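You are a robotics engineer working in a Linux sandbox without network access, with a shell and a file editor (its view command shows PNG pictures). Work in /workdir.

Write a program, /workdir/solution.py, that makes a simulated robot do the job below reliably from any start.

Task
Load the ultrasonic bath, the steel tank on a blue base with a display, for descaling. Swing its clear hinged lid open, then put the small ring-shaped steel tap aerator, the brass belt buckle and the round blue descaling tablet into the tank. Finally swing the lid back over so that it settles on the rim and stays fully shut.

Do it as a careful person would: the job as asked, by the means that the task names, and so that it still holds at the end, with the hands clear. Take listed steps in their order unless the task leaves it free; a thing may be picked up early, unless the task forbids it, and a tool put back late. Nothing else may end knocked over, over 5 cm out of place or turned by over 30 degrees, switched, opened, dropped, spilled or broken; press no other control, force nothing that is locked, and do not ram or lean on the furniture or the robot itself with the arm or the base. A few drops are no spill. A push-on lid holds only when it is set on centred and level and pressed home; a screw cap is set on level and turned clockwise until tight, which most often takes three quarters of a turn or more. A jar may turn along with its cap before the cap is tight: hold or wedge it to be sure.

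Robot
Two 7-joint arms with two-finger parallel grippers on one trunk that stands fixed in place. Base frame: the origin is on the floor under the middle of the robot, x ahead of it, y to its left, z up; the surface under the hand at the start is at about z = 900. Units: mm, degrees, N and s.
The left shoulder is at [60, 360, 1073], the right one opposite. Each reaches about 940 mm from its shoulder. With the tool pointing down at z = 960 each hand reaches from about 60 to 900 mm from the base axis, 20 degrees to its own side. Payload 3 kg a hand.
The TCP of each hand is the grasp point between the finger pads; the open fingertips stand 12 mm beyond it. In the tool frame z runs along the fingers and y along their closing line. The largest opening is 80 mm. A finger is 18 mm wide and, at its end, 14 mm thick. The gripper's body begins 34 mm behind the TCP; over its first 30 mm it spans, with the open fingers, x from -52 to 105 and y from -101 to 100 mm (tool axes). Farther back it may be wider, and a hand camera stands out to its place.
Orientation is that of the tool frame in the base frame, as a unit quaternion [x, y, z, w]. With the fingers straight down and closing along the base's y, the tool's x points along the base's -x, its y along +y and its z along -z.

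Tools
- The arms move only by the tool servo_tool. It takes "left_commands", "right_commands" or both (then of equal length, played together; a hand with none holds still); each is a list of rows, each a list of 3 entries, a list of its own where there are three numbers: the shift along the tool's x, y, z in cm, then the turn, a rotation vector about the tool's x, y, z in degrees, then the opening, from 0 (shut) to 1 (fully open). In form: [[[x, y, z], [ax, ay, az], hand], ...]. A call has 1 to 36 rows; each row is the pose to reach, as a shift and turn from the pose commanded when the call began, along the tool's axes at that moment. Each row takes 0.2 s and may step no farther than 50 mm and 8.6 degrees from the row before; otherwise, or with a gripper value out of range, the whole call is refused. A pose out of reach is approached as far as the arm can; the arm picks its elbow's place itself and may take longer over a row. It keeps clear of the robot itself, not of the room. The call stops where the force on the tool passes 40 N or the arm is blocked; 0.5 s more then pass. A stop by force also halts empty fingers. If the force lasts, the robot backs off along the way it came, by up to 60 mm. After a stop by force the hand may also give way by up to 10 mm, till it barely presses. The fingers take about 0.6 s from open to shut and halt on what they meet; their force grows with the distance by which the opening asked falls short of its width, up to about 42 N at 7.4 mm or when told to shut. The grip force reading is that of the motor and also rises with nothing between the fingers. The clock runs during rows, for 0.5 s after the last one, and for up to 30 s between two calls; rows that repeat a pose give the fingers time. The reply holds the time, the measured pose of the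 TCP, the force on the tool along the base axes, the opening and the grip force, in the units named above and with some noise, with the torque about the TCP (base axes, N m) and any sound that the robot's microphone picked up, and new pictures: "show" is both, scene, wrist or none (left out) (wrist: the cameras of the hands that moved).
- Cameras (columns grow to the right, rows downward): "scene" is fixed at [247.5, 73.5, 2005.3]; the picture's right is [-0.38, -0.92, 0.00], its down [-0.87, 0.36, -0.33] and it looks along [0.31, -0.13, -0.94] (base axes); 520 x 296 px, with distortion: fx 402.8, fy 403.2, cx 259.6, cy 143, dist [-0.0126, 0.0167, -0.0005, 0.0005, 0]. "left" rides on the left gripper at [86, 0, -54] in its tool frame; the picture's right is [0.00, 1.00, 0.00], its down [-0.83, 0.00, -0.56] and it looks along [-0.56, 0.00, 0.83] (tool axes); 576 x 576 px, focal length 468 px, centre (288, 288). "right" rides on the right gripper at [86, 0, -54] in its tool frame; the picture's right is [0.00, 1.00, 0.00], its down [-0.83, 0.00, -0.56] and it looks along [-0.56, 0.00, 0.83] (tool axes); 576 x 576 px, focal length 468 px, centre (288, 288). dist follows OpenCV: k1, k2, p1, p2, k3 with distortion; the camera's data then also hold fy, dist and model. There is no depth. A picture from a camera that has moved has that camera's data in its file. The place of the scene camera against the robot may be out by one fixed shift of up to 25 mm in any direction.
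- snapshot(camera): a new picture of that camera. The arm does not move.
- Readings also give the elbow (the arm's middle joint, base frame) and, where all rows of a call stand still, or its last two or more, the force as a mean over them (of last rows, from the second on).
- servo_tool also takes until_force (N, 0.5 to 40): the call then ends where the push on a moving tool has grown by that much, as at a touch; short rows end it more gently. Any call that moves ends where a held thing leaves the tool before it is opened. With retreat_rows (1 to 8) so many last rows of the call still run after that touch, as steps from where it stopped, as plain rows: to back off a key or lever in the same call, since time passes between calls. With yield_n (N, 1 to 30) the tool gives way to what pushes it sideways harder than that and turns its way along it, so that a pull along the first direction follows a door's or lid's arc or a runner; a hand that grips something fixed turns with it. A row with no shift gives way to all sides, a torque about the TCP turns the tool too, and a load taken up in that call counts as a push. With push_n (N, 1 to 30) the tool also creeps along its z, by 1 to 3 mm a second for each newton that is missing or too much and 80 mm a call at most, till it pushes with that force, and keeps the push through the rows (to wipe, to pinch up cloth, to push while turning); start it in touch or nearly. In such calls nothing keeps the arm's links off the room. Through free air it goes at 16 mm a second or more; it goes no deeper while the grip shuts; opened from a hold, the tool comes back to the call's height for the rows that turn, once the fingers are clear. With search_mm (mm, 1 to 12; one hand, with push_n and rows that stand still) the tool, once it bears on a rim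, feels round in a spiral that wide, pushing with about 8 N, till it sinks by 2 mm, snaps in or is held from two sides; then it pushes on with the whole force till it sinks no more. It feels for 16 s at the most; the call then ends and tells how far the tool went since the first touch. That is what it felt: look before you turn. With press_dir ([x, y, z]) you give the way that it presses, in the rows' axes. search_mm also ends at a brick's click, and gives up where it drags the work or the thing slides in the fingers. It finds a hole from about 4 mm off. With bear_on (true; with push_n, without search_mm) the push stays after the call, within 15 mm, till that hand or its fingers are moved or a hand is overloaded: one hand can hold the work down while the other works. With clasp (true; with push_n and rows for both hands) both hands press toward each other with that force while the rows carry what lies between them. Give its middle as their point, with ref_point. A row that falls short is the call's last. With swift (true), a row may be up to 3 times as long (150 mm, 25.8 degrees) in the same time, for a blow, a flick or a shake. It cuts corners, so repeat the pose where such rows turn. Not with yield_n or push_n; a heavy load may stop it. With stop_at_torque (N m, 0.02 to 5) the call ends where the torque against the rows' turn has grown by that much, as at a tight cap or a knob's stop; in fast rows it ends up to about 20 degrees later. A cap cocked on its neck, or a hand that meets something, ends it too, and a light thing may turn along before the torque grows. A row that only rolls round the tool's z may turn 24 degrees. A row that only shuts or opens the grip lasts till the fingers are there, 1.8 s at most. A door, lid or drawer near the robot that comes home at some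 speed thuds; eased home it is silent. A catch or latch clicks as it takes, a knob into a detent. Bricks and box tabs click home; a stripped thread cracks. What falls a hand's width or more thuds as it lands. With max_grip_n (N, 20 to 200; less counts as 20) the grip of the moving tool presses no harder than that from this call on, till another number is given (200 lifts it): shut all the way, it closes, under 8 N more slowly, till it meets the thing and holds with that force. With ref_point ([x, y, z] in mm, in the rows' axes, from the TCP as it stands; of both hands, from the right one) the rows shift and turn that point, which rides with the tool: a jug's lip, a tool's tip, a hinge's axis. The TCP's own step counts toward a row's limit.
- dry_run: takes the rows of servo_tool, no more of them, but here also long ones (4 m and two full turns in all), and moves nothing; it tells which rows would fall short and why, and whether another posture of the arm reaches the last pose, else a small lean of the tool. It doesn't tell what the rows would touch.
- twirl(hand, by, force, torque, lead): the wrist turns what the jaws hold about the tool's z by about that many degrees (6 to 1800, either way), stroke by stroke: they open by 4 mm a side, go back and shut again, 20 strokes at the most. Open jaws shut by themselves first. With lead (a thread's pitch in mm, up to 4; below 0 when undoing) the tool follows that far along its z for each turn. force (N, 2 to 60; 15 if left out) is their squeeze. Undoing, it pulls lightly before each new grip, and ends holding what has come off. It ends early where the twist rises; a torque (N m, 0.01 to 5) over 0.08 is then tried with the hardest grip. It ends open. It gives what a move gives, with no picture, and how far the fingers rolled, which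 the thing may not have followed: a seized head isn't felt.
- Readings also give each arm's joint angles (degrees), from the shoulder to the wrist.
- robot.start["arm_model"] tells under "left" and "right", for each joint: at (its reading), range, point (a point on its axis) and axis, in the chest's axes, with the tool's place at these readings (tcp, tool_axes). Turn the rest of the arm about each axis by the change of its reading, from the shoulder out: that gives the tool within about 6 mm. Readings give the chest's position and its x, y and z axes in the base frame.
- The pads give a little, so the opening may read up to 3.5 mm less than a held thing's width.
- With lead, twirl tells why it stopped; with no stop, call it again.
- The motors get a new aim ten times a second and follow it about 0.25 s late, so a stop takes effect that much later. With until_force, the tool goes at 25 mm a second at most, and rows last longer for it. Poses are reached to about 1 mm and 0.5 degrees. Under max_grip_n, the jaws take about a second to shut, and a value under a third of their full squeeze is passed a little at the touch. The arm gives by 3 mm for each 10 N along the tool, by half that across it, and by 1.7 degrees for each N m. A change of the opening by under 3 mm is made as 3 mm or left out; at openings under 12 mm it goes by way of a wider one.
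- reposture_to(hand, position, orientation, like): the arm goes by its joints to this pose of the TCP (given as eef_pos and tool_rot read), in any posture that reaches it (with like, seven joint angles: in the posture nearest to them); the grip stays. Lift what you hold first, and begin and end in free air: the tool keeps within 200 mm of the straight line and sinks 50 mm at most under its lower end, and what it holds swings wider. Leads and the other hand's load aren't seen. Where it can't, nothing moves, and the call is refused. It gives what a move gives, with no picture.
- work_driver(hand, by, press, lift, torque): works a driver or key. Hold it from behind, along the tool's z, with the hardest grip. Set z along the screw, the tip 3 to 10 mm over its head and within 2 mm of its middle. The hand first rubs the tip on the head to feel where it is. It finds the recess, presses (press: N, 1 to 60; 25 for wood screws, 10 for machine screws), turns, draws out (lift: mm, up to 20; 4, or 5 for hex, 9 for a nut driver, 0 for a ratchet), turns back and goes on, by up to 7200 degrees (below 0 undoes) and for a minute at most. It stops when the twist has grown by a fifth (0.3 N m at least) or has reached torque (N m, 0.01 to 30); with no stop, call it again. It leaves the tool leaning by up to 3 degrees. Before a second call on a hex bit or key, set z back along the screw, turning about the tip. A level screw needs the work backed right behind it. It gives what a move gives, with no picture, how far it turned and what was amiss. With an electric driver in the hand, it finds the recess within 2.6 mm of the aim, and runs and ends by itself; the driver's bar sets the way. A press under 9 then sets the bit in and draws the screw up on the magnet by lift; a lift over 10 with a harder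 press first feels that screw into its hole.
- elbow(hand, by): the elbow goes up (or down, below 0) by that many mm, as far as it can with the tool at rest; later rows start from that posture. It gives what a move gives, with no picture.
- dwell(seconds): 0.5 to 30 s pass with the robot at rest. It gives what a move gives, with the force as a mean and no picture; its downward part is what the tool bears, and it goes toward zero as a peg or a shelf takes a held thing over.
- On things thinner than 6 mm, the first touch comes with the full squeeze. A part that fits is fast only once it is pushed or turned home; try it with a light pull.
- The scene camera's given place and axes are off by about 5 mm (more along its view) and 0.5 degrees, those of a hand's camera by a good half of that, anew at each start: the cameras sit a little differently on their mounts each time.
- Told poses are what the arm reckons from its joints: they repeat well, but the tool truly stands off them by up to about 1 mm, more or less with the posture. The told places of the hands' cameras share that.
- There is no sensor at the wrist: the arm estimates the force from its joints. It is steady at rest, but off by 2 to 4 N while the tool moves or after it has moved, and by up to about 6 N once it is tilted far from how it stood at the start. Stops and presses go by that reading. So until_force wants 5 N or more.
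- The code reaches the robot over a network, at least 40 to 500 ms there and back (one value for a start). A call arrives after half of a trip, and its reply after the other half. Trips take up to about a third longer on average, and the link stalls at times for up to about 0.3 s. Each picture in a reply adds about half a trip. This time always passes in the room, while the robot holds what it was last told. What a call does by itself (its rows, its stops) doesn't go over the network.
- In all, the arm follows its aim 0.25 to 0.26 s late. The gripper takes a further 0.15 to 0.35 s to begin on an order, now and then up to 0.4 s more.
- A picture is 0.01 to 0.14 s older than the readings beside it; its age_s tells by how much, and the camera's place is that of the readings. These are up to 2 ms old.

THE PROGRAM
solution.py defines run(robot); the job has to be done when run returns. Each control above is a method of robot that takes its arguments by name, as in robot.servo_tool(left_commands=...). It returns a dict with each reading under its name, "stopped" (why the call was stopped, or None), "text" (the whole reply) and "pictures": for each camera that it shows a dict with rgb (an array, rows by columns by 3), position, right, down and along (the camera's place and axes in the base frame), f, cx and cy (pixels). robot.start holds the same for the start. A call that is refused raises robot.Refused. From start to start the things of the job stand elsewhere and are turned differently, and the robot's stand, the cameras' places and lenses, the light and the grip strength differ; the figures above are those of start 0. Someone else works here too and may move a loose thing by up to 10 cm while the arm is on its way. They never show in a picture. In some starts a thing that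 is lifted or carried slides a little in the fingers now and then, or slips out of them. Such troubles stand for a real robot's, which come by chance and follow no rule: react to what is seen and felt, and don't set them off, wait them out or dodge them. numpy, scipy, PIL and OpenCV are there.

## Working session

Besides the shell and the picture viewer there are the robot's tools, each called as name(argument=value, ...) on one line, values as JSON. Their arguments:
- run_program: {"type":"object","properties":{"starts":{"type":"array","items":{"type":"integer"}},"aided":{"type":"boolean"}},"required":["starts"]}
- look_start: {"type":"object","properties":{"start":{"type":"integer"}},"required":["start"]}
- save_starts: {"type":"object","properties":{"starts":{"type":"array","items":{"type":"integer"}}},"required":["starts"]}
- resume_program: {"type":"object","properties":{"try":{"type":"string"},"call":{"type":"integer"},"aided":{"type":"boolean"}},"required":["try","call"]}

Start 0 reads:
time_s: 0.0
left_eef_pos: [428.2, 228.3, 1423.9]
left_tool_rot: [0.0, 1.0, 0.0, 0.0]
left_contact_force: [0.0, 0.0, 0.0]
left_moment: [0.0, 0.0, 0.0]
left_gripper_width: 79.9
left_finger_force: 0.1
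left_joint angles: [5.5, -17.5, 10.1, 83.1, 3.3, 114.2, 16.4]
left_elbow: [40.9, 347.1, 1399.1]
right_eef_pos: [448.8, -183.7, 1391.0]
right_tool_rot: [0.0, 1.0, 0.0, 0.0]
right_contact_force: [0.0, 0.0, 0.0]
right_moment: [0.0, 0.0, 0.0]
right_gripper_width: 79.9
right_finger_force: 0.1
right_joint angles: [10.9, -15.0, 10.4, 86.4, 2.8, 108.3, 21.8]
right_elbow: [53.9, -346.0, 1398.9]
chest position: [0.0, 0.1, 1073.0]
chest axes: [[1.0, 0.0, 0.0], [0.0, 1.0, 0.0], [0.0, 0.0, 1.0]]
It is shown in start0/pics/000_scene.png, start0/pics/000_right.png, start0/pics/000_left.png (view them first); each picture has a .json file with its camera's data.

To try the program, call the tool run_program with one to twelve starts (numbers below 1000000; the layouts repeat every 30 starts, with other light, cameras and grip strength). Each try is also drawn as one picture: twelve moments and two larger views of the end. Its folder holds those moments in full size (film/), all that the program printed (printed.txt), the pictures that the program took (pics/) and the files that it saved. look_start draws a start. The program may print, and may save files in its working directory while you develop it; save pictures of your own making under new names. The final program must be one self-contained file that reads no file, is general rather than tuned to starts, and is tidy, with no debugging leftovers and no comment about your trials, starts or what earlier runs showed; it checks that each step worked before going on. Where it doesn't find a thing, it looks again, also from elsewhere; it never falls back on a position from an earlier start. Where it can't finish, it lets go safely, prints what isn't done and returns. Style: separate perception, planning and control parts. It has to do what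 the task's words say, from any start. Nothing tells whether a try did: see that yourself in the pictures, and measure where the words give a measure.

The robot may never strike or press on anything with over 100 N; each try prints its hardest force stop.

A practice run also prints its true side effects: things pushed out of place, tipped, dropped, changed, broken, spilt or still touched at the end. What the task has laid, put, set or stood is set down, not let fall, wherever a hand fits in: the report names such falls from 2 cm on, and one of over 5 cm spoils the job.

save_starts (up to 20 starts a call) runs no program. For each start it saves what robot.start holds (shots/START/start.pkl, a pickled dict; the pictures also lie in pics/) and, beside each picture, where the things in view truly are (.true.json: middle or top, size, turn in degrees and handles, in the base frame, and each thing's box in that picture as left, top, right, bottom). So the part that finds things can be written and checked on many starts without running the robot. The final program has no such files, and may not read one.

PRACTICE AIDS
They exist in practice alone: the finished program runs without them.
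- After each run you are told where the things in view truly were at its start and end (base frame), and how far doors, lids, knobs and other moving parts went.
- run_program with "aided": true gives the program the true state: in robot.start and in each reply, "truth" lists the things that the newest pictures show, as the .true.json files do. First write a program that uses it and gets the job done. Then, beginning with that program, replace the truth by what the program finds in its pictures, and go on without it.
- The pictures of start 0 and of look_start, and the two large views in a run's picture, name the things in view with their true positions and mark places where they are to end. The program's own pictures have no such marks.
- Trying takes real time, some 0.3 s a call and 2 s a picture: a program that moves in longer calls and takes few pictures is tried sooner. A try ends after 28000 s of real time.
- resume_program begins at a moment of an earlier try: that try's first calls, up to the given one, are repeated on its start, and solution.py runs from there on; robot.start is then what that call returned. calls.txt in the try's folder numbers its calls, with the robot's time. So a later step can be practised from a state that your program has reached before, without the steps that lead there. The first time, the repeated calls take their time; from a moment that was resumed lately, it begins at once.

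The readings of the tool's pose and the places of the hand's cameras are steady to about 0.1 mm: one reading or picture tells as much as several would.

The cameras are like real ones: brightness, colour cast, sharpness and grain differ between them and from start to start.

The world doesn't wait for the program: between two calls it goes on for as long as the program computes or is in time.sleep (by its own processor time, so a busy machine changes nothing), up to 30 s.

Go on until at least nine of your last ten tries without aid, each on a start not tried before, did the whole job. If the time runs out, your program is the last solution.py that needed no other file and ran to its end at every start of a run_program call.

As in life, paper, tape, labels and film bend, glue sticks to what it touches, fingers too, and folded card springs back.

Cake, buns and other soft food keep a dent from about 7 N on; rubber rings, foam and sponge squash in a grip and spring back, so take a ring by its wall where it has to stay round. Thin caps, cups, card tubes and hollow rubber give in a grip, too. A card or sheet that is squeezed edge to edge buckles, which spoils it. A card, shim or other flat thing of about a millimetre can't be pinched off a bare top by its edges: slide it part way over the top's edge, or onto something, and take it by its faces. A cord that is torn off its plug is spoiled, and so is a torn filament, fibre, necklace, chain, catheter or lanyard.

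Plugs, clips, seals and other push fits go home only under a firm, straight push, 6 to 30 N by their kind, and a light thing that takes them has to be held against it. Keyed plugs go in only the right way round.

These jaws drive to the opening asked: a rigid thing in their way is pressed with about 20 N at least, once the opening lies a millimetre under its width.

View /workdir/start0/pics/000_scene.png

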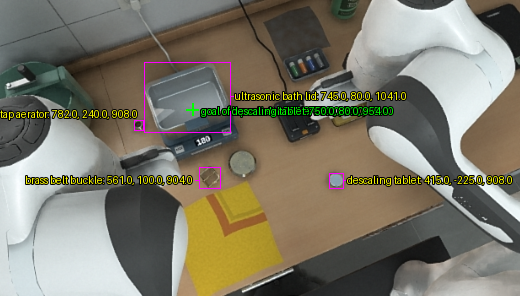

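View /workdir/start0/pics/000_right.png

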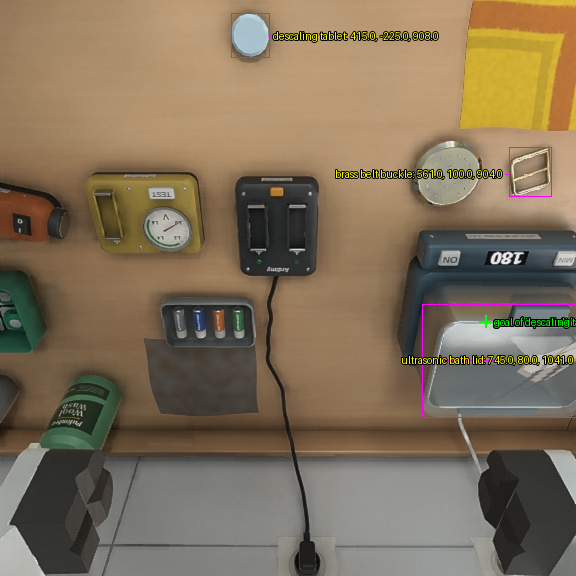

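View /workdir/start0/pics/000_left.png

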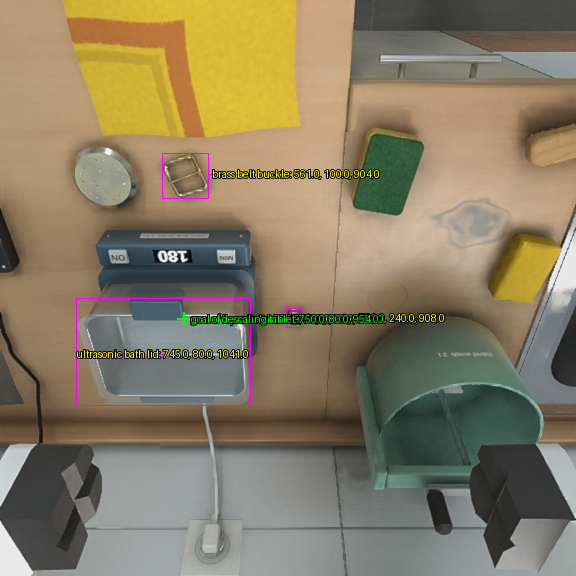

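```bash
cd /workdir; ls -laR . | head -50; for f in start0/pics/*.json; do echo $f; cat $f; echo; done; nproc; free -g; python3 -c "import cv2, scipy, numpy, sys; print(cv2.__version__, scipy.__version__, numpy.__version__, sys.version)"; pip list 2>/dev/null
```

```text
.:
total 16
drwxr-xr-x  4 agent agent 4096 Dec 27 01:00 .
drwxr-xr-x 22 root  root  4096 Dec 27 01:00 ..
drwxr-xr-x  2 agent agent 4096 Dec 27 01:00 pics
drwxr-xr-x  3 agent agent 4096 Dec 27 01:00 start0

./pics:
total 8
drwxr-xr-x 2 agent agent 4096 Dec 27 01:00 .
drwxr-xr-x 4 agent agent 4096 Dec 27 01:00 ..

./start0:
total 12
drwxr-xr-x 3 agent agent 4096 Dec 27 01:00 .
drwxr-xr-x 4 agent agent 4096 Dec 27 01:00 ..
drwxr-xr-x 2 agent agent 4096 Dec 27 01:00 pics

./start0/pics:
total 952
drwxr-xr-x 2 agent agent   4096 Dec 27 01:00 .
drwxr-xr-x 3 agent agent   4096 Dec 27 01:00 ..
-rw-r--r-- 1 agent agent    192 Jan  1  1970 000_left.json
-rw-r--r-- 1 agent agent 376444 Jan  1  1970 000_left.png
-rw-r--r-- 1 agent agent    191 Jan  1  1970 000_right.json
-rw-r--r-- 1 agent agent 359398 Jan  1  1970 000_right.png
-rw-r--r-- 1 agent agent    275 Jan  1  1970 000_scene.json
-rw-r--r-- 1 agent agent 216242 Jan  1  1970 000_scene.png
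start0/pics/000_left.json
{"position": [342.3, 228.2, 1478.0], "right": [0.0004, 1.0, 0.0013], "down": [0.8271, -0.001, 0.5619], "along": [0.5619, 0.0009, -0.8271], "f": 468.1, "cx": 288.0, "cy": 288.0, "age_s": 0.036}
start0/pics/000_right.json
{"position": [362.4, -184.7, 1446.5], "right": [0.0002, 1.0, 0.0002], "down": [0.827, -0.0004, 0.5622], "along": [0.5622, 0.0001, -0.827], "f": 468.1, "cx": 288.0, "cy": 288.0, "age_s": 0.04}
start0/pics/000_scene.json
{"position": [247.5, 73.5, 2005.3], "right": [-0.3835, -0.9236, 0.0], "down": [-0.8705, 0.3614, -0.3341], "along": [0.3086, -0.1281, -0.9425], "f": 402.8, "cx": 259.6, "cy": 143.0, "fy": 403.2, "dist": [-0.0126, 0.0167, -0.0005, 0.0005, 0], "model": "radial", "age_s": 0.127}
2
               total        used        free      shared  buff/cache   available
Mem:               3           0           3           0           0           3
Swap:              0           0           0
4.12.0 1.16.1 2.3.5 3.13.15 (main, Aug  5 2026, 12:25:43) [GCC 15.3.0]
```

save_starts(starts=[0,1,2,3,4,5,6,7,8,9,10,11,12,13,14,15,16,17,18,19])

```text
shots/0: start.pkl, pics/000_scene.true.json, pics/000_right.true.json, pics/000_left.true.json
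shots/1: start.pkl, pics/000_scene.true.json, pics/000_right.true.json, pics/000_left.true.json
shots/2: start.pkl, pics/000_scene.true.json, pics/000_right.true.json, pics/000_left.true.json
shots/3: start.pkl, pics/000_scene.true.json, pics/000_right.true.json, pics/000_left.true.json
shots/4: start.pkl, pics/000_scene.true.json, pics/000_right.true.json, pics/000_left.true.json
shots/5: start.pkl, pics/000_scene.true.json, pics/000_right.true.json, pics/000_left.true.json
shots/6: start.pkl, pics/000_scene.true.json, pics/000_right.true.json, pics/000_left.true.json
shots/7: start.pkl, pics/000_scene.true.json, pics/000_right.true.json, pics/000_left.true.json
shots/8: start.pkl, pics/000_scene.true.json, pics/000_right.true.json, pics/000_left.true.json
shots/9: start.pkl, pics/000_scene.true.json, pics/000_right.true.json, pics/000_left.true.json
shots/10: start.pkl, pics/000_scene.true.json, pics/000_right.true.json, pics/000_left.true.json
shots/11: start.pkl, pics/000_scene.true.json, pics/000_right.true.json, pics/000_left.true.json
shots/12: start.pkl, pics/000_scene.true.json, pics/000_right.true.json, pics/000_left.true.json
shots/13: start.pkl, pics/000_scene.true.json, pics/000_right.true.json, pics/000_left.true.json
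shots/14: start.pkl, pics/000_scene.true.json, pics/000_right.true.json, pics/000_left.true.json
shots/15: start.pkl, pics/000_scene.true.json, pics/000_right.true.json, pics/000_left.true.json
shots/16: start.pkl, pics/000_scene.true.json, pics/000_right.true.json, pics/000_left.true.json
shots/17: start.pkl, pics/000_scene.true.json, pics/000_right.true.json, pics/000_left.true.json
shots/18: start.pkl, pics/000_scene.true.json, pics/000_right.true.json, pics/000_left.true.json
shots/19: start.pkl, pics/000_scene.true.json, pics/000_right.true.json, pics/000_left.true.json
```

```bash
cd /workdir; ls -R shots/0; for f in shots/0/pics/*.true.json; do echo $f; cat $f; echo; done; python3 -c "
import pickle
s=pickle.load(open('shots/0/start.pkl','rb'))
for k,v in s.items():
    if k=='pictures':
        for c,p in v.items():
            print(c,{a:(b.shape if hasattr(b,'shape') and len(b.shape)>1 else b) for a,b in p.items()})
    else: print(k,repr(v))
"
```

```text
shots/0:
pics
start.pkl

shots/0/pics:
000_left.json
000_left.png
000_left.true.json
000_right.json
000_right.png
000_right.true.json
000_scene.json
000_scene.png
000_scene.true.json
shots/0/pics/000_left.true.json
{"time_s": 0.0, "things": [{"name": "ultrasonic bath lid", "centre": [745.0, 80.0, 1041.0], "handles": [[660.0, 80.0, 1042.0]], "moves": "turns", "axis": [0.0, 1.0, 0.0], "pivot": [826.0, 80.0, 1046.0], "now": -0.0, "shut_open": [0.0, 105.0], "box": [76, 298, 250, 405]}, {"name": "tap aerator", "centre": [782.0, 240.0, 908.0], "size": [24.0, 24.0, 16.0], "yaw": 102.0, "tilt": 0, "foot_top_z": [900.0, 916.0], "box": [286, 308, 303, 327]}, {"name": "ultrasonic bath", "top": [750.0, 80.0, 954.0], "size": [160.0, 110.0], "yaw": -90.0}, {"name": "brass belt buckle", "centre": [561.0, 100.0, 904.0], "size":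 [50.0, 53.0, 11.0], "yaw": -70.0, "tilt": 0, "foot_top_z": [899.0, 909.0], "box": [162, 153, 208, 198]}, {"name": "descaling tablet", "centre": [415.0, -225.0, 908.0], "size": [38.0, 37.0, 16.0], "yaw": 170.0, "tilt": 0, "foot_top_z": [900.0, 916.0]}]}
shots/0/pics/000_right.true.json
{"time_s": 0.0, "things": [{"name": "ultrasonic bath lid", "centre": [745.0, 80.0, 1041.0], "handles": [[660.0, 80.0, 1042.0]], "moves": "turns", "axis": [0.0, 1.0, 0.0], "pivot": [826.0, 80.0, 1046.0], "now": -0.0, "shut_open": [0.0, 105.0], "box": [422, 304, 576, 417]}, {"name": "tap aerator", "centre": [782.0, 240.0, 908.0], "size": [24.0, 24.0, 16.0], "yaw": 102.0, "tilt": 0, "foot_top_z": [900.0, 916.0]}, {"name": "ultrasonic bath", "top": [750.0, 80.0, 954.0], "size": [160.0, 110.0], "yaw": -90.0}, {"name": "brass belt buckle", "centre": [561.0, 100.0, 904.0], "size": [50.0, 53.0, 11.0], "yaw": -70.0, "tilt": 0, "foot_top_z": [899.0, 909.0], "box": [509, 147, 551, 196]}, {"name": "descaling tablet", "centre": [415.0, -225.0, 908.0], "size": [38.0, 37.0, 16.0], "yaw": 170.0, "tilt": 0, "foot_top_z": [900.0, 916.0], "box": [231, 13, 269, 57]}]}
shots/0/pics/000_scene.true.json
{"time_s": 0.0, "things": [{"name": "ultrasonic bath lid", "centre": [745.0, 80.0, 1041.0], "handles": [[660.0, 80.0, 1042.0]], "moves": "turns", "axis": [0.0, 1.0, 0.0], "pivot": [826.0, 80.0, 1046.0], "now": -0.0, "shut_open": [0.0, 105.0], "box": [144, 62, 230, 132]}, {"name": "tap aerator", "centre": [782.0, 240.0, 908.0], "size": [24.0, 24.0, 16.0], "yaw": 102.0, "tilt": 0, "foot_top_z": [900.0, 916.0], "box": [134, 120, 143, 130]}, {"name": "ultrasonic bath", "top": [750.0, 80.0, 954.0], "size": [160.0, 110.0], "yaw": -90.0}, {"name": "brass belt buckle", "centre": [561.0, 100.0, 904.0], "size": [50.0, 53.0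, 11.0], "yaw": -70.0, "tilt": 0, "foot_top_z": [899.0, 909.0], "box": [199, 167, 220, 188]}, {"name": "descaling tablet", "centre": [415.0, -225.0, 908.0], "size": [38.0, 37.0, 16.0], "yaw": 170.0, "tilt": 0, "foot_top_z": [900.0, 916.0], "box": [329, 173, 343, 188]}]}
stopped None
text 'time_s: 0.0\nleft_eef_pos: [428.2, 228.3, 1423.9]\nleft_tool_rot: [0.0, 1.0, 0.0, 0.0]\nleft_contact_force: [0.0, 0.0, 0.0]\nleft_moment: [0.0, 0.0, 0.0]\nleft_gripper_width: 79.9\nleft_finger_force: 0.1\nleft_joint angles: [5.5, -17.5, 10.1, 83.1, 3.3, 114.2, 16.4]\nleft_elbow: [40.9, 347.1, 1399.1]\nright_eef_pos: [448.8, -183.7, 1391.0]\nright_tool_rot: [0.0, 1.0, 0.0, 0.0]\nright_contact_force: [0.0, 0.0, 0.0]\nright_moment: [0.0, 0.0, 0.0]\nright_gripper_width: 79.9\nright_finger_force: 0.1\nright_joint angles: [10.9, -15.0, 10.4, 86.4, 2.8, 108.3, 21.8]\nright_elbow: [53.9, -346.0, 1398.9]\nchest position: [0.0, 0.1, 1073.0]\nchest axes: [[1.0, 0.0, 0.0], [0.0, 1.0, 0.0], [0.0, 0.0, 1.0]]'
time_s 0.0
left_eef_pos [428.2, 228.3, 1423.9]
left_tool_rot [0.0, 1.0, 0.0, 0.0]
left_contact_force [0.0, 0.0, 0.0]
left_moment [0.0, 0.0, 0.0]
left_gripper_width 79.9
left_finger_force 0.1
left_joint angles [5.5, -17.5, 10.1, 83.1, 3.3, 114.2, 16.4]
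left_elbow [40.9, 347.1, 1399.1]
right_eef_pos [448.8, -183.7, 1391.0]
right_tool_rot [0.0, 1.0, 0.0, 0.0]
right_contact_force [0.0, 0.0, 0.0]
right_moment [0.0, 0.0, 0.0]
right_gripper_width 79.9
right_finger_force 0.1
right_joint angles [10.9, -15.0, 10.4, 86.4, 2.8, 108.3, 21.8]
right_elbow [53.9, -346.0, 1398.9]
chest position [0.0, 0.1, 1073.0]
chest axes [[1.0, 0.0, 0.0], [0.0, 1.0, 0.0], [0.0, 0.0, 1.0]]
scene {'position': array([ 247.5,   73.5, 2005.3]), 'right': array([-0.3835, -0.9236,  0.    ]), 'down': array([-0.8705,  0.3614, -0.3341]), 'along': array([ 0.3086, -0.1281, -0.9425]), 'f': 402.8, 'cx': 259.6, 'cy': 143.0, 'fy': 403.2, 'dist': array([-0.0126,  0.0167, -0.0005,  0.0005,  0.    ]), 'model': 'radial', 'age_s': 0.127, 'rgb': (296, 520, 3)}
right {'position': array([ 362.4, -184.7, 1446.5]), 'right': array([2.e-04, 1.e+00, 2.e-04]), 'down': array([ 8.270e-01, -4.000e-04,  5.622e-01]), 'along': array([ 5.622e-01,  1.000e-04, -8.270e-01]), 'f': 468.1, 'cx': 288.0, 'cy': 288.0, 'age_s': 0.04, 'rgb': (576, 576, 3)}
left {'position': array([ 342.3,  228.2, 1478. ]), 'right': array([4.0e-04, 1.0e+00, 1.3e-03]), 'down': array([ 0.8271, -0.001 ,  0.5619]), 'along': array([ 0.5619,  0.0009, -0.8271]), 'f': 468.1, 'cx': 288.0, 'cy': 288.0, 'age_s': 0.036, 'rgb': (576, 576, 3)}
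arm_model {'left': {'at': [5.48, -17.47, 10.08, 83.06, 3.26, 114.15, 16.44], 'range': [[-164.0, 164.0], [-99.0, 99.0], [-164.0, 164.0], [6.0, 174.0], [-164.0, 164.0], [-33.0, 179.0], [-209.0, 119.0]], 'point': [[60.0, 360.0, 0.0], [60.0, 360.0, 0.0], [-34.4, 369.1, 301.4], [41.3, 347.3, 325.8], [343.8, 253.0, 557.9], [343.8, 253.0, 557.9], [428.2, 228.2, 450.9]], 'axis': [[0.0, 0.0, -1.0], [0.0955, 0.9954, 0.0], [0.2988, -0.0287, -0.9539], [0.2602, 0.9641, 0.0525], [-0.8753, 0.2585, -0.4087], [0.283, 0.9591, 0.0006], [0.0004, -0.0007, 1.0]], 'slides': [False, False, False, False, False, False, False], 'tcp': [428.2, 228.3, 350.9], 'tool_axes': [[-1.0, -0.0001, 0.0004], [-0.0001, 1.0, 0.0007], [-0.0004, 0.0007, -1.0]]}, 'right': {'at': [10.9, -14.95, 10.38, 86.41, 2.82, 108.29, 21.8], 'range': [[-164.0, 164.0], [-99.0, 99.0], [-164.0, 164.0], [6.0, 174.0], [-164.0, 164.0], [-33.0, 179.0], [-209.0, 119.0]], 'point': [[60.0, -360.0, 0.0], [60.0, -360.0, 0.0], [-20.1, -375.4, 305.3], [54.1, -346.0, 326.2], [367.1, -216.3, 524.9], [367.1, -216.3, 524.9], [448.8, -183.6, 417.9]], 'axis': [[0.0, 0.0, 1.0], [-0.1892, 0.9819, 0.0], [-0.2534, -0.0488, 0.9661], [-0.357, 0.933, -0.0465], [0.8815, 0.3529, 0.3137], [-0.3717, 0.9283, 0.0002], [-0.0001, 0.0001, -1.0]], 'slides': [False, False, False, False, False, False, False], 'tcp': [448.8, -183.6, 317.9], 'tool_axes': [[-1.0, -0.0004, 0.0001], [-0.0004, 1.0, 0.0001], [-0.0001, 0.0001, -1.0]]}}
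```

```bash
cd /workdir; mkdir -p dev view; cat > dev/sheet.py <<'E'
import pickle, json, numpy as np, cv2, sys
for s in range(20):
    t=json.load(open(f'shots/{s}/pics/000_scene.true.json'))['things']
    st=pickle.load(open(f'shots/{s}/start.pkl','rb'))
    print(s,'L',st['left_eef_pos'],st['left_tool_rot'],'R',st['right_eef_pos'],'chest',st['chest position'],'cam',st['pictures']['scene']['position'],st['pictures']['scene']['rgb'].shape, st['pictures']['scene']['f'])
    for x in t:
        print('    ',{k:v for k,v in x.items() if k not in('box','moves','now','tilt')})
E
python3 dev/sheet.py
```

```text
0 L [428.2, 228.3, 1423.9] [0.0, 1.0, 0.0, 0.0] R [448.8, -183.7, 1391.0] chest [0.0, 0.1, 1073.0] cam [ 247.5   73.5 2005.3] (296, 520, 3) 402.8
     {'name': 'ultrasonic bath lid', 'centre': [745.0, 80.0, 1041.0], 'handles': [[660.0, 80.0, 1042.0]], 'axis': [0.0, 1.0, 0.0], 'pivot': [826.0, 80.0, 1046.0], 'shut_open': [0.0, 105.0]}
     {'name': 'tap aerator', 'centre': [782.0, 240.0, 908.0], 'size': [24.0, 24.0, 16.0], 'yaw': 102.0, 'foot_top_z': [900.0, 916.0]}
     {'name': 'ultrasonic bath', 'top': [750.0, 80.0, 954.0], 'size': [160.0, 110.0], 'yaw': -90.0}
     {'name': 'brass belt buckle', 'centre': [561.0, 100.0, 904.0], 'size': [50.0, 53.0, 11.0], 'yaw': -70.0, 'foot_top_z': [899.0, 909.0]}
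     {'name': 'descaling tablet', 'centre': [415.0, -225.0, 908.0], 'size': [38.0, 37.0, 16.0], 'yaw': 170.0, 'foot_top_z': [900.0, 916.0]}
1 L [421.6, 239.8, 1389.7] [0.0, 1.0, 0.0, 0.0] R [478.0, -84.3, 1339.7] chest [0.0, 0.0, 1072.9] cam [ 264.1   33.8 1971.1] (296, 520, 3) 229.6
     {'name': 'ultrasonic bath lid', 'centre': [745.0, 80.0, 1041.0], 'handles': [[660.0, 80.0, 1042.0]], 'axis': [0.0, 1.0, 0.0], 'pivot': [826.0, 80.0, 1046.0], 'shut_open': [0.0, 105.0]}
     {'name': 'tap aerator', 'centre': [466.0, 269.0, 908.0], 'size': [24.0, 24.0, 16.0], 'yaw': -39.0, 'foot_top_z': [900.0, 916.0]}
     {'name': 'ultrasonic bath', 'top': [750.0, 80.0, 954.0], 'size': [160.0, 110.0], 'yaw': -90.0}
     {'name': 'brass belt buckle', 'centre': [559.0, 161.0, 904.0], 'size': [50.0, 53.0, 11.0], 'yaw': 18.0, 'foot_top_z': [899.0, 909.0]}
     {'name': 'descaling tablet', 'centre': [339.0, -128.0, 908.0], 'size': [38.0, 37.0, 16.0], 'yaw': 134.0, 'foot_top_z': [900.0, 916.0]}
     {'name': 'ultrasonic bath start button', 'centre': [652.0, 10.0, 946.0], 'handles': [[652.0, 10.0, 949.0]], 'axis': [0.0, 0.0, -1.0], 'shut_open': [0.0, 3.0]}
     {'name': 'battery charger refresh button', 'centre': [575.0, -200.0, 925.0], 'handles': [[575.0, -200.0, 928.0]], 'axis': [0.0, 0.0, -1.0], 'shut_open': [0.0, 3.0]}
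     {'name': 'shower rose', 'centre': [560.0, 0.0, 908.0], 'size': [80.0, 80.0, 16.0], 'yaw': -50.0, 'foot_top_z': [900.0, 916.0]}
2 L [456.1, 247.8, 1391.2] [0.001, 1.0, 0.0, 0.0] R [473.2, -106.8, 1344.7] chest [0.1, 0.0, 1073.0] cam [ 757.9  710.2 1623.8] (296, 520, 3) 337.5
     {'name': 'ultrasonic bath lid', 'centre': [745.0, 80.0, 1041.0], 'handles': [[660.0, 80.0, 1042.0]], 'axis': [0.0, 1.0, 0.0], 'pivot': [826.0, 80.0, 1046.0], 'shut_open': [0.0, 105.0]}
     {'name': 'tap aerator', 'centre': [645.0, 260.0, 908.0], 'size': [24.0, 24.0, 16.0], 'yaw': 170.0, 'foot_top_z': [900.0, 916.0]}
     {'name': 'ultrasonic bath', 'top': [750.0, 80.0, 954.0], 'size': [160.0, 110.0], 'yaw': -90.0}
     {'name': 'brass belt buckle', 'centre': [560.0, 113.0, 904.0], 'size': [50.0, 53.0, 11.0], 'yaw': -16.0, 'foot_top_z': [899.0, 909.0]}
     {'name': 'descaling tablet', 'centre': [301.0, -26.0, 908.0], 'size': [38.0, 37.0, 16.0], 'yaw': 178.0, 'foot_top_z': [900.0, 916.0]}
     {'name': 'battery charger refresh button', 'centre': [575.0, -200.0, 925.0], 'handles': [[575.0, -200.0, 928.0]], 'axis': [0.0, 0.0, -1.0], 'shut_open': [0.0, 3.0]}
3 L [412.6, 255.4, 1378.5] [0.0, 1.0, 0.0, 0.0] R [393.7, -117.3, 1427.0] chest [-0.1, 0.0, 1072.9] cam [ 408.2  133.4 1922.2] (296, 520, 3) 402.8
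     {'name': 'ultrasonic bath lid', 'centre': [745.0, 80.0, 1041.0], 'handles': [[660.0, 80.0, 1042.0]], 'axis': [0.0, 1.0, 0.0], 'pivot': [826.0, 80.0, 1046.0], 'shut_open': [0.0, 105.0]}
     {'name': 'tap aerator', 'centre': [658.0, 240.0, 908.0], 'size': [24.0, 24.0, 16.0], 'yaw': 88.0, 'foot_top_z': [900.0, 916.0]}
     {'name': 'ultrasonic bath', 'top': [750.0, 80.0, 954.0], 'size': [160.0, 110.0], 'yaw': -90.0}
     {'name': 'brass belt buckle', 'centre': [425.0, -43.0, 904.0], 'size': [50.0, 53.0, 11.0], 'yaw': -170.0, 'foot_top_z': [899.0, 909.0]}
     {'name': 'descaling tablet', 'centre': [535.0, -108.0, 908.0], 'size': [38.0, 37.0, 16.0], 'yaw': -120.0, 'foot_top_z': [900.0, 916.0]}
4 L [388.0, 291.5, 1393.4] [0.0, 1.0, 0.0, 0.0] R [325.6, -83.2, 1432.3] chest [0.1, -0.1, 1073.0] cam [ 444.9 -350.1 2277.6] (296, 520, 3) 402.8
     {'name': 'ultrasonic bath lid', 'centre': [695.0, 80.0, 1041.0], 'handles': [[610.0, 80.0, 1042.0]], 'axis': [0.0, 1.0, 0.0], 'pivot': [776.0, 80.0, 1046.0], 'shut_open': [0.0, 105.0]}
     {'name': 'tap aerator', 'centre': [522.0, 263.0, 908.0], 'size': [24.0, 24.0, 16.0], 'yaw': 66.0, 'foot_top_z': [900.0, 916.0]}
     {'name': 'ultrasonic bath', 'top': [700.0, 80.0, 954.0], 'size': [160.0, 110.0], 'yaw': -90.0}
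     {'name': 'brass belt buckle', 'centre': [599.0, 266.0, 904.0], 'size': [50.0, 53.0, 11.0], 'yaw': -31.0, 'foot_top_z': [899.0, 909.0]}
     {'name': 'descaling tablet', 'centre': [363.0, -162.0, 908.0], 'size': [38.0, 37.0, 16.0], 'yaw': 7.0, 'foot_top_z': [900.0, 916.0]}
5 L [523.9, 203.0, 1347.7] [0.001, 1.0, -0.001, 0.0] R [417.9, -246.3, 1405.5] chest [-0.0, -0.0, 1073.1] cam [ 736.1  -58.4 1931.6] (296, 520, 3) 312.5
     {'name': 'ultrasonic bath lid', 'centre': [795.0, -20.0, 1041.0], 'handles': [[710.0, -20.0, 1042.0]], 'axis': [0.0, 1.0, 0.0], 'pivot': [876.0, -20.0, 1046.0], 'shut_open': [0.0, 105.0]}
     {'name': 'tap aerator', 'centre': [585.0, 92.0, 908.0], 'size': [24.0, 24.0, 16.0], 'yaw': 170.0, 'foot_top_z': [900.0, 916.0]}
     {'name': 'ultrasonic bath', 'top': [800.0, -20.0, 954.0], 'size': [160.0, 110.0], 'yaw': -90.0}
     {'name': 'brass belt buckle', 'centre': [604.0, 9.0, 904.0], 'size': [50.0, 53.0, 11.0], 'yaw': -46.0, 'foot_top_z': [899.0, 909.0]}
     {'name': 'descaling tablet', 'centre': [533.0, -333.0, 908.0], 'size': [38.0, 37.0, 16.0], 'yaw': 86.0, 'foot_top_z': [900.0, 916.0]}
     {'name': 'sponge', 'centre': [600.0, 250.0, 916.0], 'corners': [[649.0, 272.0, 903.0], [561.0, 287.0, 903.0], [551.0, 228.0, 917.0], [639.0, 213.0, 929.0]], 'top_z': 932.0}
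6 L [423.4, 237.4, 1401.1] [0.0, 1.0, 0.0, -0.001] R [439.0, -207.5, 1344.6] chest [-0.0, 0.1, 1073.0] cam [ 553.6   33.9 1914. ] (296, 520, 3) 307.1
     {'name': 'ultrasonic bath lid', 'centre': [695.0, 30.0, 1041.0], 'handles': [[610.0, 30.0, 1042.0]], 'axis': [0.0, 1.0, 0.0], 'pivot': [776.0, 30.0, 1046.0], 'shut_open': [0.0, 105.0]}
     {'name': 'tap aerator', 'centre': [534.0, 155.0, 908.0], 'size': [24.0, 24.0, 16.0], 'yaw': 80.0, 'foot_top_z': [900.0, 916.0]}
     {'name': 'ultrasonic bath', 'top': [700.0, 30.0, 954.0], 'size': [160.0, 110.0], 'yaw': -90.0}
     {'name': 'brass belt buckle', 'centre': [533.0, 67.0, 904.0], 'size': [50.0, 53.0, 11.0], 'yaw': 74.0, 'foot_top_z': [899.0, 909.0]}
     {'name': 'descaling tablet', 'centre': [460.0, -178.0, 908.0], 'size': [38.0, 37.0, 16.0], 'yaw': -52.0, 'foot_top_z': [900.0, 916.0]}
     {'name': 'battery charger refresh button', 'centre': [525.0, -250.0, 925.0], 'handles': [[525.0, -250.0, 928.0]], 'axis': [0.0, 0.0, -1.0], 'shut_open': [0.0, 3.0]}
7 L [434.2, 216.0, 1414.4] [0.0, 1.0, 0.0, 0.0] R [454.0, -171.9, 1344.3] chest [-0.0, -0.0, 1073.3] cam [ 551.4 -210.5 1959.4] (296, 520, 3) 305.6
     {'name': 'ultrasonic bath lid', 'centre': [745.0, 30.0, 1041.0], 'handles': [[660.0, 30.0, 1042.0]], 'axis': [0.0, 1.0, 0.0], 'pivot': [826.0, 30.0, 1046.0], 'shut_open': [0.0, 105.0]}
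     {'name': 'tap aerator', 'centre': [536.0, 179.0, 908.0], 'size': [24.0, 24.0, 16.0], 'yaw': 27.0, 'foot_top_z': [900.0, 916.0]}
     {'name': 'ultrasonic bath', 'top': [750.0, 30.0, 954.0], 'size': [160.0, 110.0], 'yaw': -90.0}
     {'name': 'brass belt buckle', 'centre': [559.0, 76.0, 904.0], 'size': [50.0, 53.0, 11.0], 'yaw': 68.0, 'foot_top_z': [899.0, 909.0]}
     {'name': 'descaling tablet', 'centre': [434.0, -294.0, 908.0], 'size': [38.0, 37.0, 16.0], 'yaw': 157.0, 'foot_top_z': [900.0, 916.0]}
     {'name': 'battery charger refresh button', 'centre': [575.0, -250.0, 925.0], 'handles': [[575.0, -250.0, 928.0]], 'axis': [0.0, 0.0, -1.0], 'shut_open': [0.0, 3.0]}
8 L [455.5, 287.5, 1410.0] [0.0, 1.0, 0.0, 0.0] R [463.3, -144.7, 1372.3] chest [0.1, -0.1, 1072.9] cam [  85.1  163.3 1942.8] (296, 520, 3) 370.1
     {'name': 'ultrasonic bath lid', 'centre': [695.0, 30.0, 1041.0], 'handles': [[610.0, 30.0, 1042.0]], 'axis': [0.0, 1.0, 0.0], 'pivot': [776.0, 30.0, 1046.0], 'shut_open': [0.0, 105.0]}
     {'name': 'tap aerator', 'centre': [616.0, 229.0, 908.0], 'size': [24.0, 24.0, 16.0], 'yaw': -5.0, 'foot_top_z': [900.0, 916.0]}
     {'name': 'ultrasonic bath', 'top': [700.0, 30.0, 954.0], 'size': [160.0, 110.0], 'yaw': -90.0}
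     {'name': 'brass belt buckle', 'centre': [505.0, 201.0, 904.0], 'size': [50.0, 53.0, 11.0], 'yaw': 8.0, 'foot_top_z': [899.0, 909.0]}
     {'name': 'descaling tablet', 'centre': [288.0, -91.0, 908.0], 'size': [38.0, 37.0, 16.0], 'yaw': 107.0, 'foot_top_z': [900.0, 916.0]}
9 L [438.0, 207.7, 1416.4] [0.001, 1.0, 0.001, 0.0] R [382.9, -148.3, 1439.4] chest [-0.0, 0.0, 1073.0] cam [ 633.7  154.7 2285.5] (296, 520, 3) 402.8
     {'name': 'ultrasonic bath lid', 'centre': [695.0, 30.0, 1041.0], 'handles': [[610.0, 30.0, 1042.0]], 'axis': [0.0, 1.0, 0.0], 'pivot': [776.0, 30.0, 1046.0], 'shut_open': [0.0, 105.0]}
     {'name': 'tap aerator', 'centre': [484.0, 227.0, 908.0], 'size': [24.0, 24.0, 16.0], 'yaw': 72.0, 'foot_top_z': [900.0, 916.0]}
     {'name': 'ultrasonic bath', 'top': [700.0, 30.0, 954.0], 'size': [160.0, 110.0], 'yaw': -90.0}
     {'name': 'brass belt buckle', 'centre': [515.0, 103.0, 904.0], 'size': [50.0, 53.0, 11.0], 'yaw': -118.0, 'foot_top_z': [899.0, 909.0]}
     {'name': 'descaling tablet', 'centre': [437.0, -193.0, 908.0], 'size': [38.0, 37.0, 16.0], 'yaw': 52.0, 'foot_top_z': [900.0, 916.0]}
10 L [452.1, 174.5, 1361.6] [0.001, 1.0, -0.001, 0.001] R [536.8, -264.3, 1359.1] chest [0.0, -0.0, 1073.1] cam [ 626.3   25.1 1936.2] (296, 520, 3) 336.2
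     {'name': 'ultrasonic bath lid', 'centre': [695.0, -20.0, 1041.0], 'handles': [[610.0, -20.0, 1042.0]], 'axis': [0.0, 1.0, 0.0], 'pivot': [776.0, -20.0, 1046.0], 'shut_open': [0.0, 105.0]}
     {'name': 'tap aerator', 'centre': [416.0, 170.0, 908.0], 'size': [24.0, 24.0, 16.0], 'yaw': 135.0, 'foot_top_z': [900.0, 916.0]}
     {'name': 'ultrasonic bath', 'top': [700.0, -20.0, 954.0], 'size': [160.0, 110.0], 'yaw': -90.0}
     {'name': 'brass belt buckle', 'centre': [311.0, -137.0, 904.0], 'size': [50.0, 53.0, 11.0], 'yaw': -90.0, 'foot_top_z': [899.0, 909.0]}
     {'name': 'descaling tablet', 'centre': [476.0, -290.0, 908.0], 'size': [38.0, 37.0, 16.0], 'yaw': -82.0, 'foot_top_z': [900.0, 916.0]}
     {'name': 'battery charger refresh button', 'centre': [525.0, -300.0, 925.0], 'handles': [[525.0, -300.0, 928.0]], 'axis': [0.0, 0.0, -1.0], 'shut_open': [0.0, 3.0]}
11 L [426.3, 231.7, 1422.4] [0.0, 1.0, 0.0, 0.0] R [387.6, -135.8, 1421.6] chest [-0.0, -0.1, 1072.8] cam [ 663.3  253.4 1919.7] (296, 520, 3) 335.7
     {'name': 'ultrasonic bath lid', 'centre': [695.0, 80.0, 1041.0], 'handles': [[610.0, 80.0, 1042.0]], 'axis': [0.0, 1.0, 0.0], 'pivot': [776.0, 80.0, 1046.0], 'shut_open': [0.0, 105.0]}
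     {'name': 'tap aerator', 'centre': [575.0, 269.0, 908.0], 'size': [24.0, 24.0, 16.0], 'yaw': 41.0, 'foot_top_z': [900.0, 916.0]}
     {'name': 'ultrasonic bath', 'top': [700.0, 80.0, 954.0], 'size': [160.0, 110.0], 'yaw': -90.0}
     {'name': 'brass belt buckle', 'centre': [452.0, -110.0, 904.0], 'size': [50.0, 53.0, 11.0], 'yaw': -79.0, 'foot_top_z': [899.0, 909.0]}
     {'name': 'descaling tablet', 'centre': [405.0, -247.0, 908.0], 'size': [38.0, 37.0, 16.0], 'yaw': 108.0, 'foot_top_z': [900.0, 916.0]}
12 L [465.6, 135.7, 1380.9] [0.001, 1.0, 0.0, 0.0] R [565.3, -366.6, 1353.5] chest [0.0, 0.2, 1073.0] cam [ 266.8    7.5 1875.1] (296, 520, 3) 333.4
     {'name': 'ultrasonic bath lid', 'centre': [745.0, -20.0, 1041.0], 'handles': [[660.0, -20.0, 1042.0]], 'axis': [0.0, 1.0, 0.0], 'pivot': [826.0, -20.0, 1046.0], 'shut_open': [0.0, 105.0]}
     {'name': 'tap aerator', 'centre': [598.0, 126.0, 908.0], 'size': [24.0, 24.0, 16.0], 'yaw': 140.0, 'foot_top_z': [900.0, 916.0]}
     {'name': 'ultrasonic bath', 'top': [750.0, -20.0, 954.0], 'size': [160.0, 110.0], 'yaw': -90.0}
     {'name': 'brass belt buckle', 'centre': [378.0, -148.0, 904.0], 'size': [50.0, 53.0, 11.0], 'yaw': -151.0, 'foot_top_z': [899.0, 909.0]}
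     {'name': 'descaling tablet', 'centre': [463.0, -251.0, 908.0], 'size': [38.0, 37.0, 16.0], 'yaw': -139.0, 'foot_top_z': [900.0, 916.0]}
     {'name': 'battery tester button', 'centre': [576.0, -434.0, 927.0], 'handles': [[576.0, -434.0, 930.0]], 'axis': [0.0, 0.0, -1.0], 'shut_open': [0.0, 3.0]}
     {'name': 'battery charger refresh button', 'centre': [575.0, -300.0, 925.0], 'handles': [[575.0, -300.0, 928.0]], 'axis': [0.0, 0.0, -1.0], 'shut_open': [0.0, 3.0]}
     {'name': 'battery charger', 'centre': [630.0, -300.0, 918.0], 'size': [100.0, 130.0, 36.0], 'yaw': -90.0, 'foot_top_z': [900.0, 936.0]}
13 L [461.3, 320.3, 1414.1] [0.0, 1.0, 0.0, 0.0] R [467.3, -132.1, 1336.4] chest [-0.0, -0.0, 1073.0] cam [ 271.7   66.5 2020.9] (296, 520, 3) 402.8
     {'name': 'ultrasonic bath lid', 'centre': [695.0, 80.0, 1041.0], 'handles': [[610.0, 80.0, 1042.0]], 'axis': [0.0, 1.0, 0.0], 'pivot': [776.0, 80.0, 1046.0], 'shut_open': [0.0, 105.0]}
     {'name': 'tap aerator', 'centre': [633.0, 281.0, 908.0], 'size': [24.0, 24.0, 16.0], 'yaw': 87.0, 'foot_top_z': [900.0, 916.0]}
     {'name': 'ultrasonic bath', 'top': [700.0, 80.0, 954.0], 'size': [160.0, 110.0], 'yaw': -90.0}
     {'name': 'brass belt buckle', 'centre': [551.0, 234.0, 904.0], 'size': [50.0, 53.0, 11.0], 'yaw': -52.0, 'foot_top_z': [899.0, 909.0]}
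     {'name': 'descaling tablet', 'centre': [293.0, -194.0, 908.0], 'size': [38.0, 37.0, 16.0], 'yaw': -166.0, 'foot_top_z': [900.0, 916.0]}
     {'name': 'battery charger refresh button', 'centre': [525.0, -200.0, 925.0], 'handles': [[525.0, -200.0, 928.0]], 'axis': [0.0, 0.0, -1.0], 'shut_open': [0.0, 3.0]}
     {'name': 'ultrasonic bath start button', 'centre': [602.0, 10.0, 946.0], 'handles': [[602.0, 10.0, 949.0]], 'axis': [0.0, 0.0, -1.0], 'shut_open': [0.0, 3.0]}
     {'name': 'battery charger', 'centre': [580.0, -200.0, 918.0], 'size': [100.0, 130.0, 36.0], 'yaw': -90.0, 'foot_top_z': [900.0, 936.0]}
     {'name': 'tea towel holder bottom arm', 'centre': [856.0, 166.0, 1557.0], 'handles': [[722.0, 185.0, 1557.0]], 'axis': [0.0, 0.0, -1.0], 'pivot': [972.0, 150.0, 1557.0], 'shut_open': [0.0, 80.0]}
     {'name': 'shower rose', 'centre': [510.0, 0.0, 908.0], 'size': [80.0, 80.0, 16.0], 'yaw': -50.0, 'foot_top_z': [900.0, 916.0]}
14 L [431.2, 221.6, 1413.7] [0.0, 1.0, 0.0, 0.0] R [384.6, -143.8, 1435.6] chest [0.1, -0.0, 1073.0] cam [ 259.1  -85.5 1917.6] (296, 520, 3) 402.8
     {'name': 'ultrasonic bath lid', 'centre': [745.0, 30.0, 1041.0], 'handles': [[660.0, 30.0, 1042.0]], 'axis': [0.0, 1.0, 0.0], 'pivot': [826.0, 30.0, 1046.0], 'shut_open': [0.0, 105.0]}
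     {'name': 'tap aerator', 'centre': [617.0, 214.0, 908.0], 'size': [24.0, 24.0, 16.0], 'yaw': -38.0, 'foot_top_z': [900.0, 916.0]}
     {'name': 'ultrasonic bath', 'top': [750.0, 30.0, 954.0], 'size': [160.0, 110.0], 'yaw': -90.0}
     {'name': 'brass belt buckle', 'centre': [578.0, 63.0, 904.0], 'size': [50.0, 53.0, 11.0], 'yaw': -86.0, 'foot_top_z': [899.0, 909.0]}
     {'name': 'descaling tablet', 'centre': [463.0, -104.0, 908.0], 'size': [38.0, 37.0, 16.0], 'yaw': 117.0, 'foot_top_z': [900.0, 916.0]}
15 L [533.4, 282.5, 1341.5] [0.0, 1.0, 0.0, 0.0] R [392.6, -120.0, 1398.6] chest [-0.1, 0.1, 1073.2] cam [ 469.3 -121.2 1977.7] (296, 520, 3) 347.3
     {'name': 'ultrasonic bath lid', 'centre': [745.0, 30.0, 1041.0], 'handles': [[660.0, 30.0, 1042.0]], 'axis': [0.0, 1.0, 0.0], 'pivot': [826.0, 30.0, 1046.0], 'shut_open': [0.0, 105.0]}
     {'name': 'tap aerator', 'centre': [537.0, 154.0, 908.0], 'size': [24.0, 24.0, 16.0], 'yaw': -166.0, 'foot_top_z': [900.0, 916.0]}
     {'name': 'ultrasonic bath', 'top': [750.0, 30.0, 954.0], 'size': [160.0, 110.0], 'yaw': -90.0}
     {'name': 'brass belt buckle', 'centre': [685.0, 211.0, 904.0], 'size': [50.0, 53.0, 11.0], 'yaw': -57.0, 'foot_top_z': [899.0, 909.0]}
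     {'name': 'descaling tablet', 'centre': [472.0, -306.0, 908.0], 'size': [38.0, 37.0, 16.0], 'yaw': -131.0, 'foot_top_z': [900.0, 916.0]}
     {'name': 'sponge', 'centre': [550.0, 300.0, 916.0], 'corners': [[599.0, 322.0, 903.0], [511.0, 337.0, 903.0], [501.0, 278.0, 917.0], [589.0, 263.0, 929.0]], 'top_z': 932.0}
16 L [407.8, 263.7, 1373.4] [0.0, 1.0, 0.001, 0.0] R [469.4, -123.2, 1361.2] chest [-0.0, -0.1, 1073.0] cam [ 351.8   55.1 1935.9] (296, 520, 3) 402.8
     {'name': 'ultrasonic bath lid', 'centre': [745.0, 80.0, 1041.0], 'handles': [[660.0, 80.0, 1042.0]], 'axis': [0.0, 1.0, 0.0], 'pivot': [826.0, 80.0, 1046.0], 'shut_open': [0.0, 105.0]}
     {'name': 'tap aerator', 'centre': [621.0, 242.0, 908.0], 'size': [24.0, 24.0, 16.0], 'yaw': 40.0, 'foot_top_z': [900.0, 916.0]}
     {'name': 'ultrasonic bath', 'top': [750.0, 80.0, 954.0], 'size': [160.0, 110.0], 'yaw': -90.0}
     {'name': 'brass belt buckle', 'centre': [707.0, 284.0, 904.0], 'size': [50.0, 53.0, 11.0], 'yaw': 136.0, 'foot_top_z': [899.0, 909.0]}
     {'name': 'descaling tablet', 'centre': [509.0, -188.0, 908.0], 'size': [38.0, 37.0, 16.0], 'yaw': 4.0, 'foot_top_z': [900.0, 916.0]}
17 L [428.0, 227.8, 1422.6] [0.001, 1.0, 0.0, 0.0] R [378.8, -158.6, 1441.0] chest [-0.1, -0.1, 1073.1] cam [ 550.7 -286.2 1934.7] (296, 520, 3) 402.8
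     {'name': 'ultrasonic bath lid', 'centre': [745.0, 30.0, 1041.0], 'handles': [[660.0, 30.0, 1042.0]], 'axis': [0.0, 1.0, 0.0], 'pivot': [826.0, 30.0, 1046.0], 'shut_open': [0.0, 105.0]}
     {'name': 'tap aerator', 'centre': [412.0, 220.0, 908.0], 'size': [24.0, 24.0, 16.0], 'yaw': 38.0, 'foot_top_z': [900.0, 916.0]}
     {'name': 'ultrasonic bath', 'top': [750.0, 30.0, 954.0], 'size': [160.0, 110.0], 'yaw': -90.0}
     {'name': 'brass belt buckle', 'centre': [575.0, 177.0, 904.0], 'size': [50.0, 53.0, 11.0], 'yaw': 81.0, 'foot_top_z': [899.0, 909.0]}
     {'name': 'descaling tablet', 'centre': [393.0, -181.0, 908.0], 'size': [38.0, 37.0, 16.0], 'yaw': -154.0, 'foot_top_z': [900.0, 916.0]}
18 L [434.1, 216.5, 1391.5] [0.0, 1.0, 0.0, -0.001] R [508.1, -183.8, 1371.9] chest [0.1, -0.1, 1073.0] cam [ 202.4   17.1 1938.9] (296, 520, 3) 362.4
     {'name': 'ultrasonic bath lid', 'centre': [695.0, 30.0, 1041.0], 'handles': [[610.0, 30.0, 1042.0]], 'axis': [0.0, 1.0, 0.0], 'pivot': [776.0, 30.0, 1046.0], 'shut_open': [0.0, 105.0]}
     {'name': 'tap aerator', 'centre': [560.0, 203.0, 908.0], 'size': [24.0, 24.0, 16.0], 'yaw': 136.0, 'foot_top_z': [900.0, 916.0]}
     {'name': 'ultrasonic bath', 'top': [700.0, 30.0, 954.0], 'size': [160.0, 110.0], 'yaw': -90.0}
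     {'name': 'brass belt buckle', 'centre': [502.0, 88.0, 904.0], 'size': [50.0, 53.0, 11.0], 'yaw': -55.0, 'foot_top_z': [899.0, 909.0]}
     {'name': 'descaling tablet', 'centre': [354.0, -262.0, 908.0], 'size': [38.0, 37.0, 16.0], 'yaw': 150.0, 'foot_top_z': [900.0, 916.0]}
19 L [519.1, 328.5, 1358.6] [0.001, 1.0, 0.0, 0.0] R [391.3, -121.2, 1408.6] chest [-0.0, 0.1, 1073.0] cam [ 154.7   53.3 1918.5] (296, 520, 3) 296.7
     {'name': 'ultrasonic bath lid', 'centre': [745.0, 80.0, 1041.0], 'handles': [[660.0, 80.0, 1042.0]], 'axis': [0.0, 1.0, 0.0], 'pivot': [826.0, 80.0, 1046.0], 'shut_open': [0.0, 105.0]}
     {'name': 'tap aerator', 'centre': [539.0, 183.0, 908.0], 'size': [24.0, 24.0, 16.0], 'yaw': 153.0, 'foot_top_z': [900.0, 916.0]}
     {'name': 'brass belt buckle', 'centre': [677.0, 282.0, 904.0], 'size': [50.0, 53.0, 11.0], 'yaw': -174.0, 'foot_top_z': [899.0, 909.0]}
     {'name': 'descaling tablet', 'centre': [403.0, -128.0, 908.0], 'size': [38.0, 37.0, 16.0], 'yaw': -70.0, 'foot_top_z': [900.0, 916.0]}
     {'name': 'sponge', 'centre': [550.0, 350.0, 916.0], 'corners': [[599.0, 372.0, 903.0], [511.0, 387.0, 903.0], [501.0, 328.0, 917.0], [589.0, 313.0, 929.0]], 'top_z': 932.0}
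```

```bash
cd /workdir; cat > dev/sheet2.py <<'E'
import pickle, json, numpy as np, cv2, sys
for g in range(5):
    rows=[]
    for s in range(g*4,g*4+4):
        st=pickle.load(open(f'shots/{s}/start.pkl','rb'))
        ims=[]
        for c in ('scene','left','right'):
            im=st['pictures'][c]['rgb'][:,:,::-1].copy()
            if c!='scene': im=cv2.resize(im[::-1,::-1],(432,432),interpolation=cv2.INTER_AREA)
            else:
                im=cv2.resize(im,(760,432),interpolation=cv2.INTER_CUBIC)
                cv2.putText(im,str(s),(5,25),0,1,(0,0,255),2)
            ims.append(im)
        rows.append(np.hstack(ims))
    cv2.imwrite(f'view/sheet{g}.jpg',np.vstack(rows),[1,90])
E
python3 dev/sheet2.py
```

```text
(no output)
```

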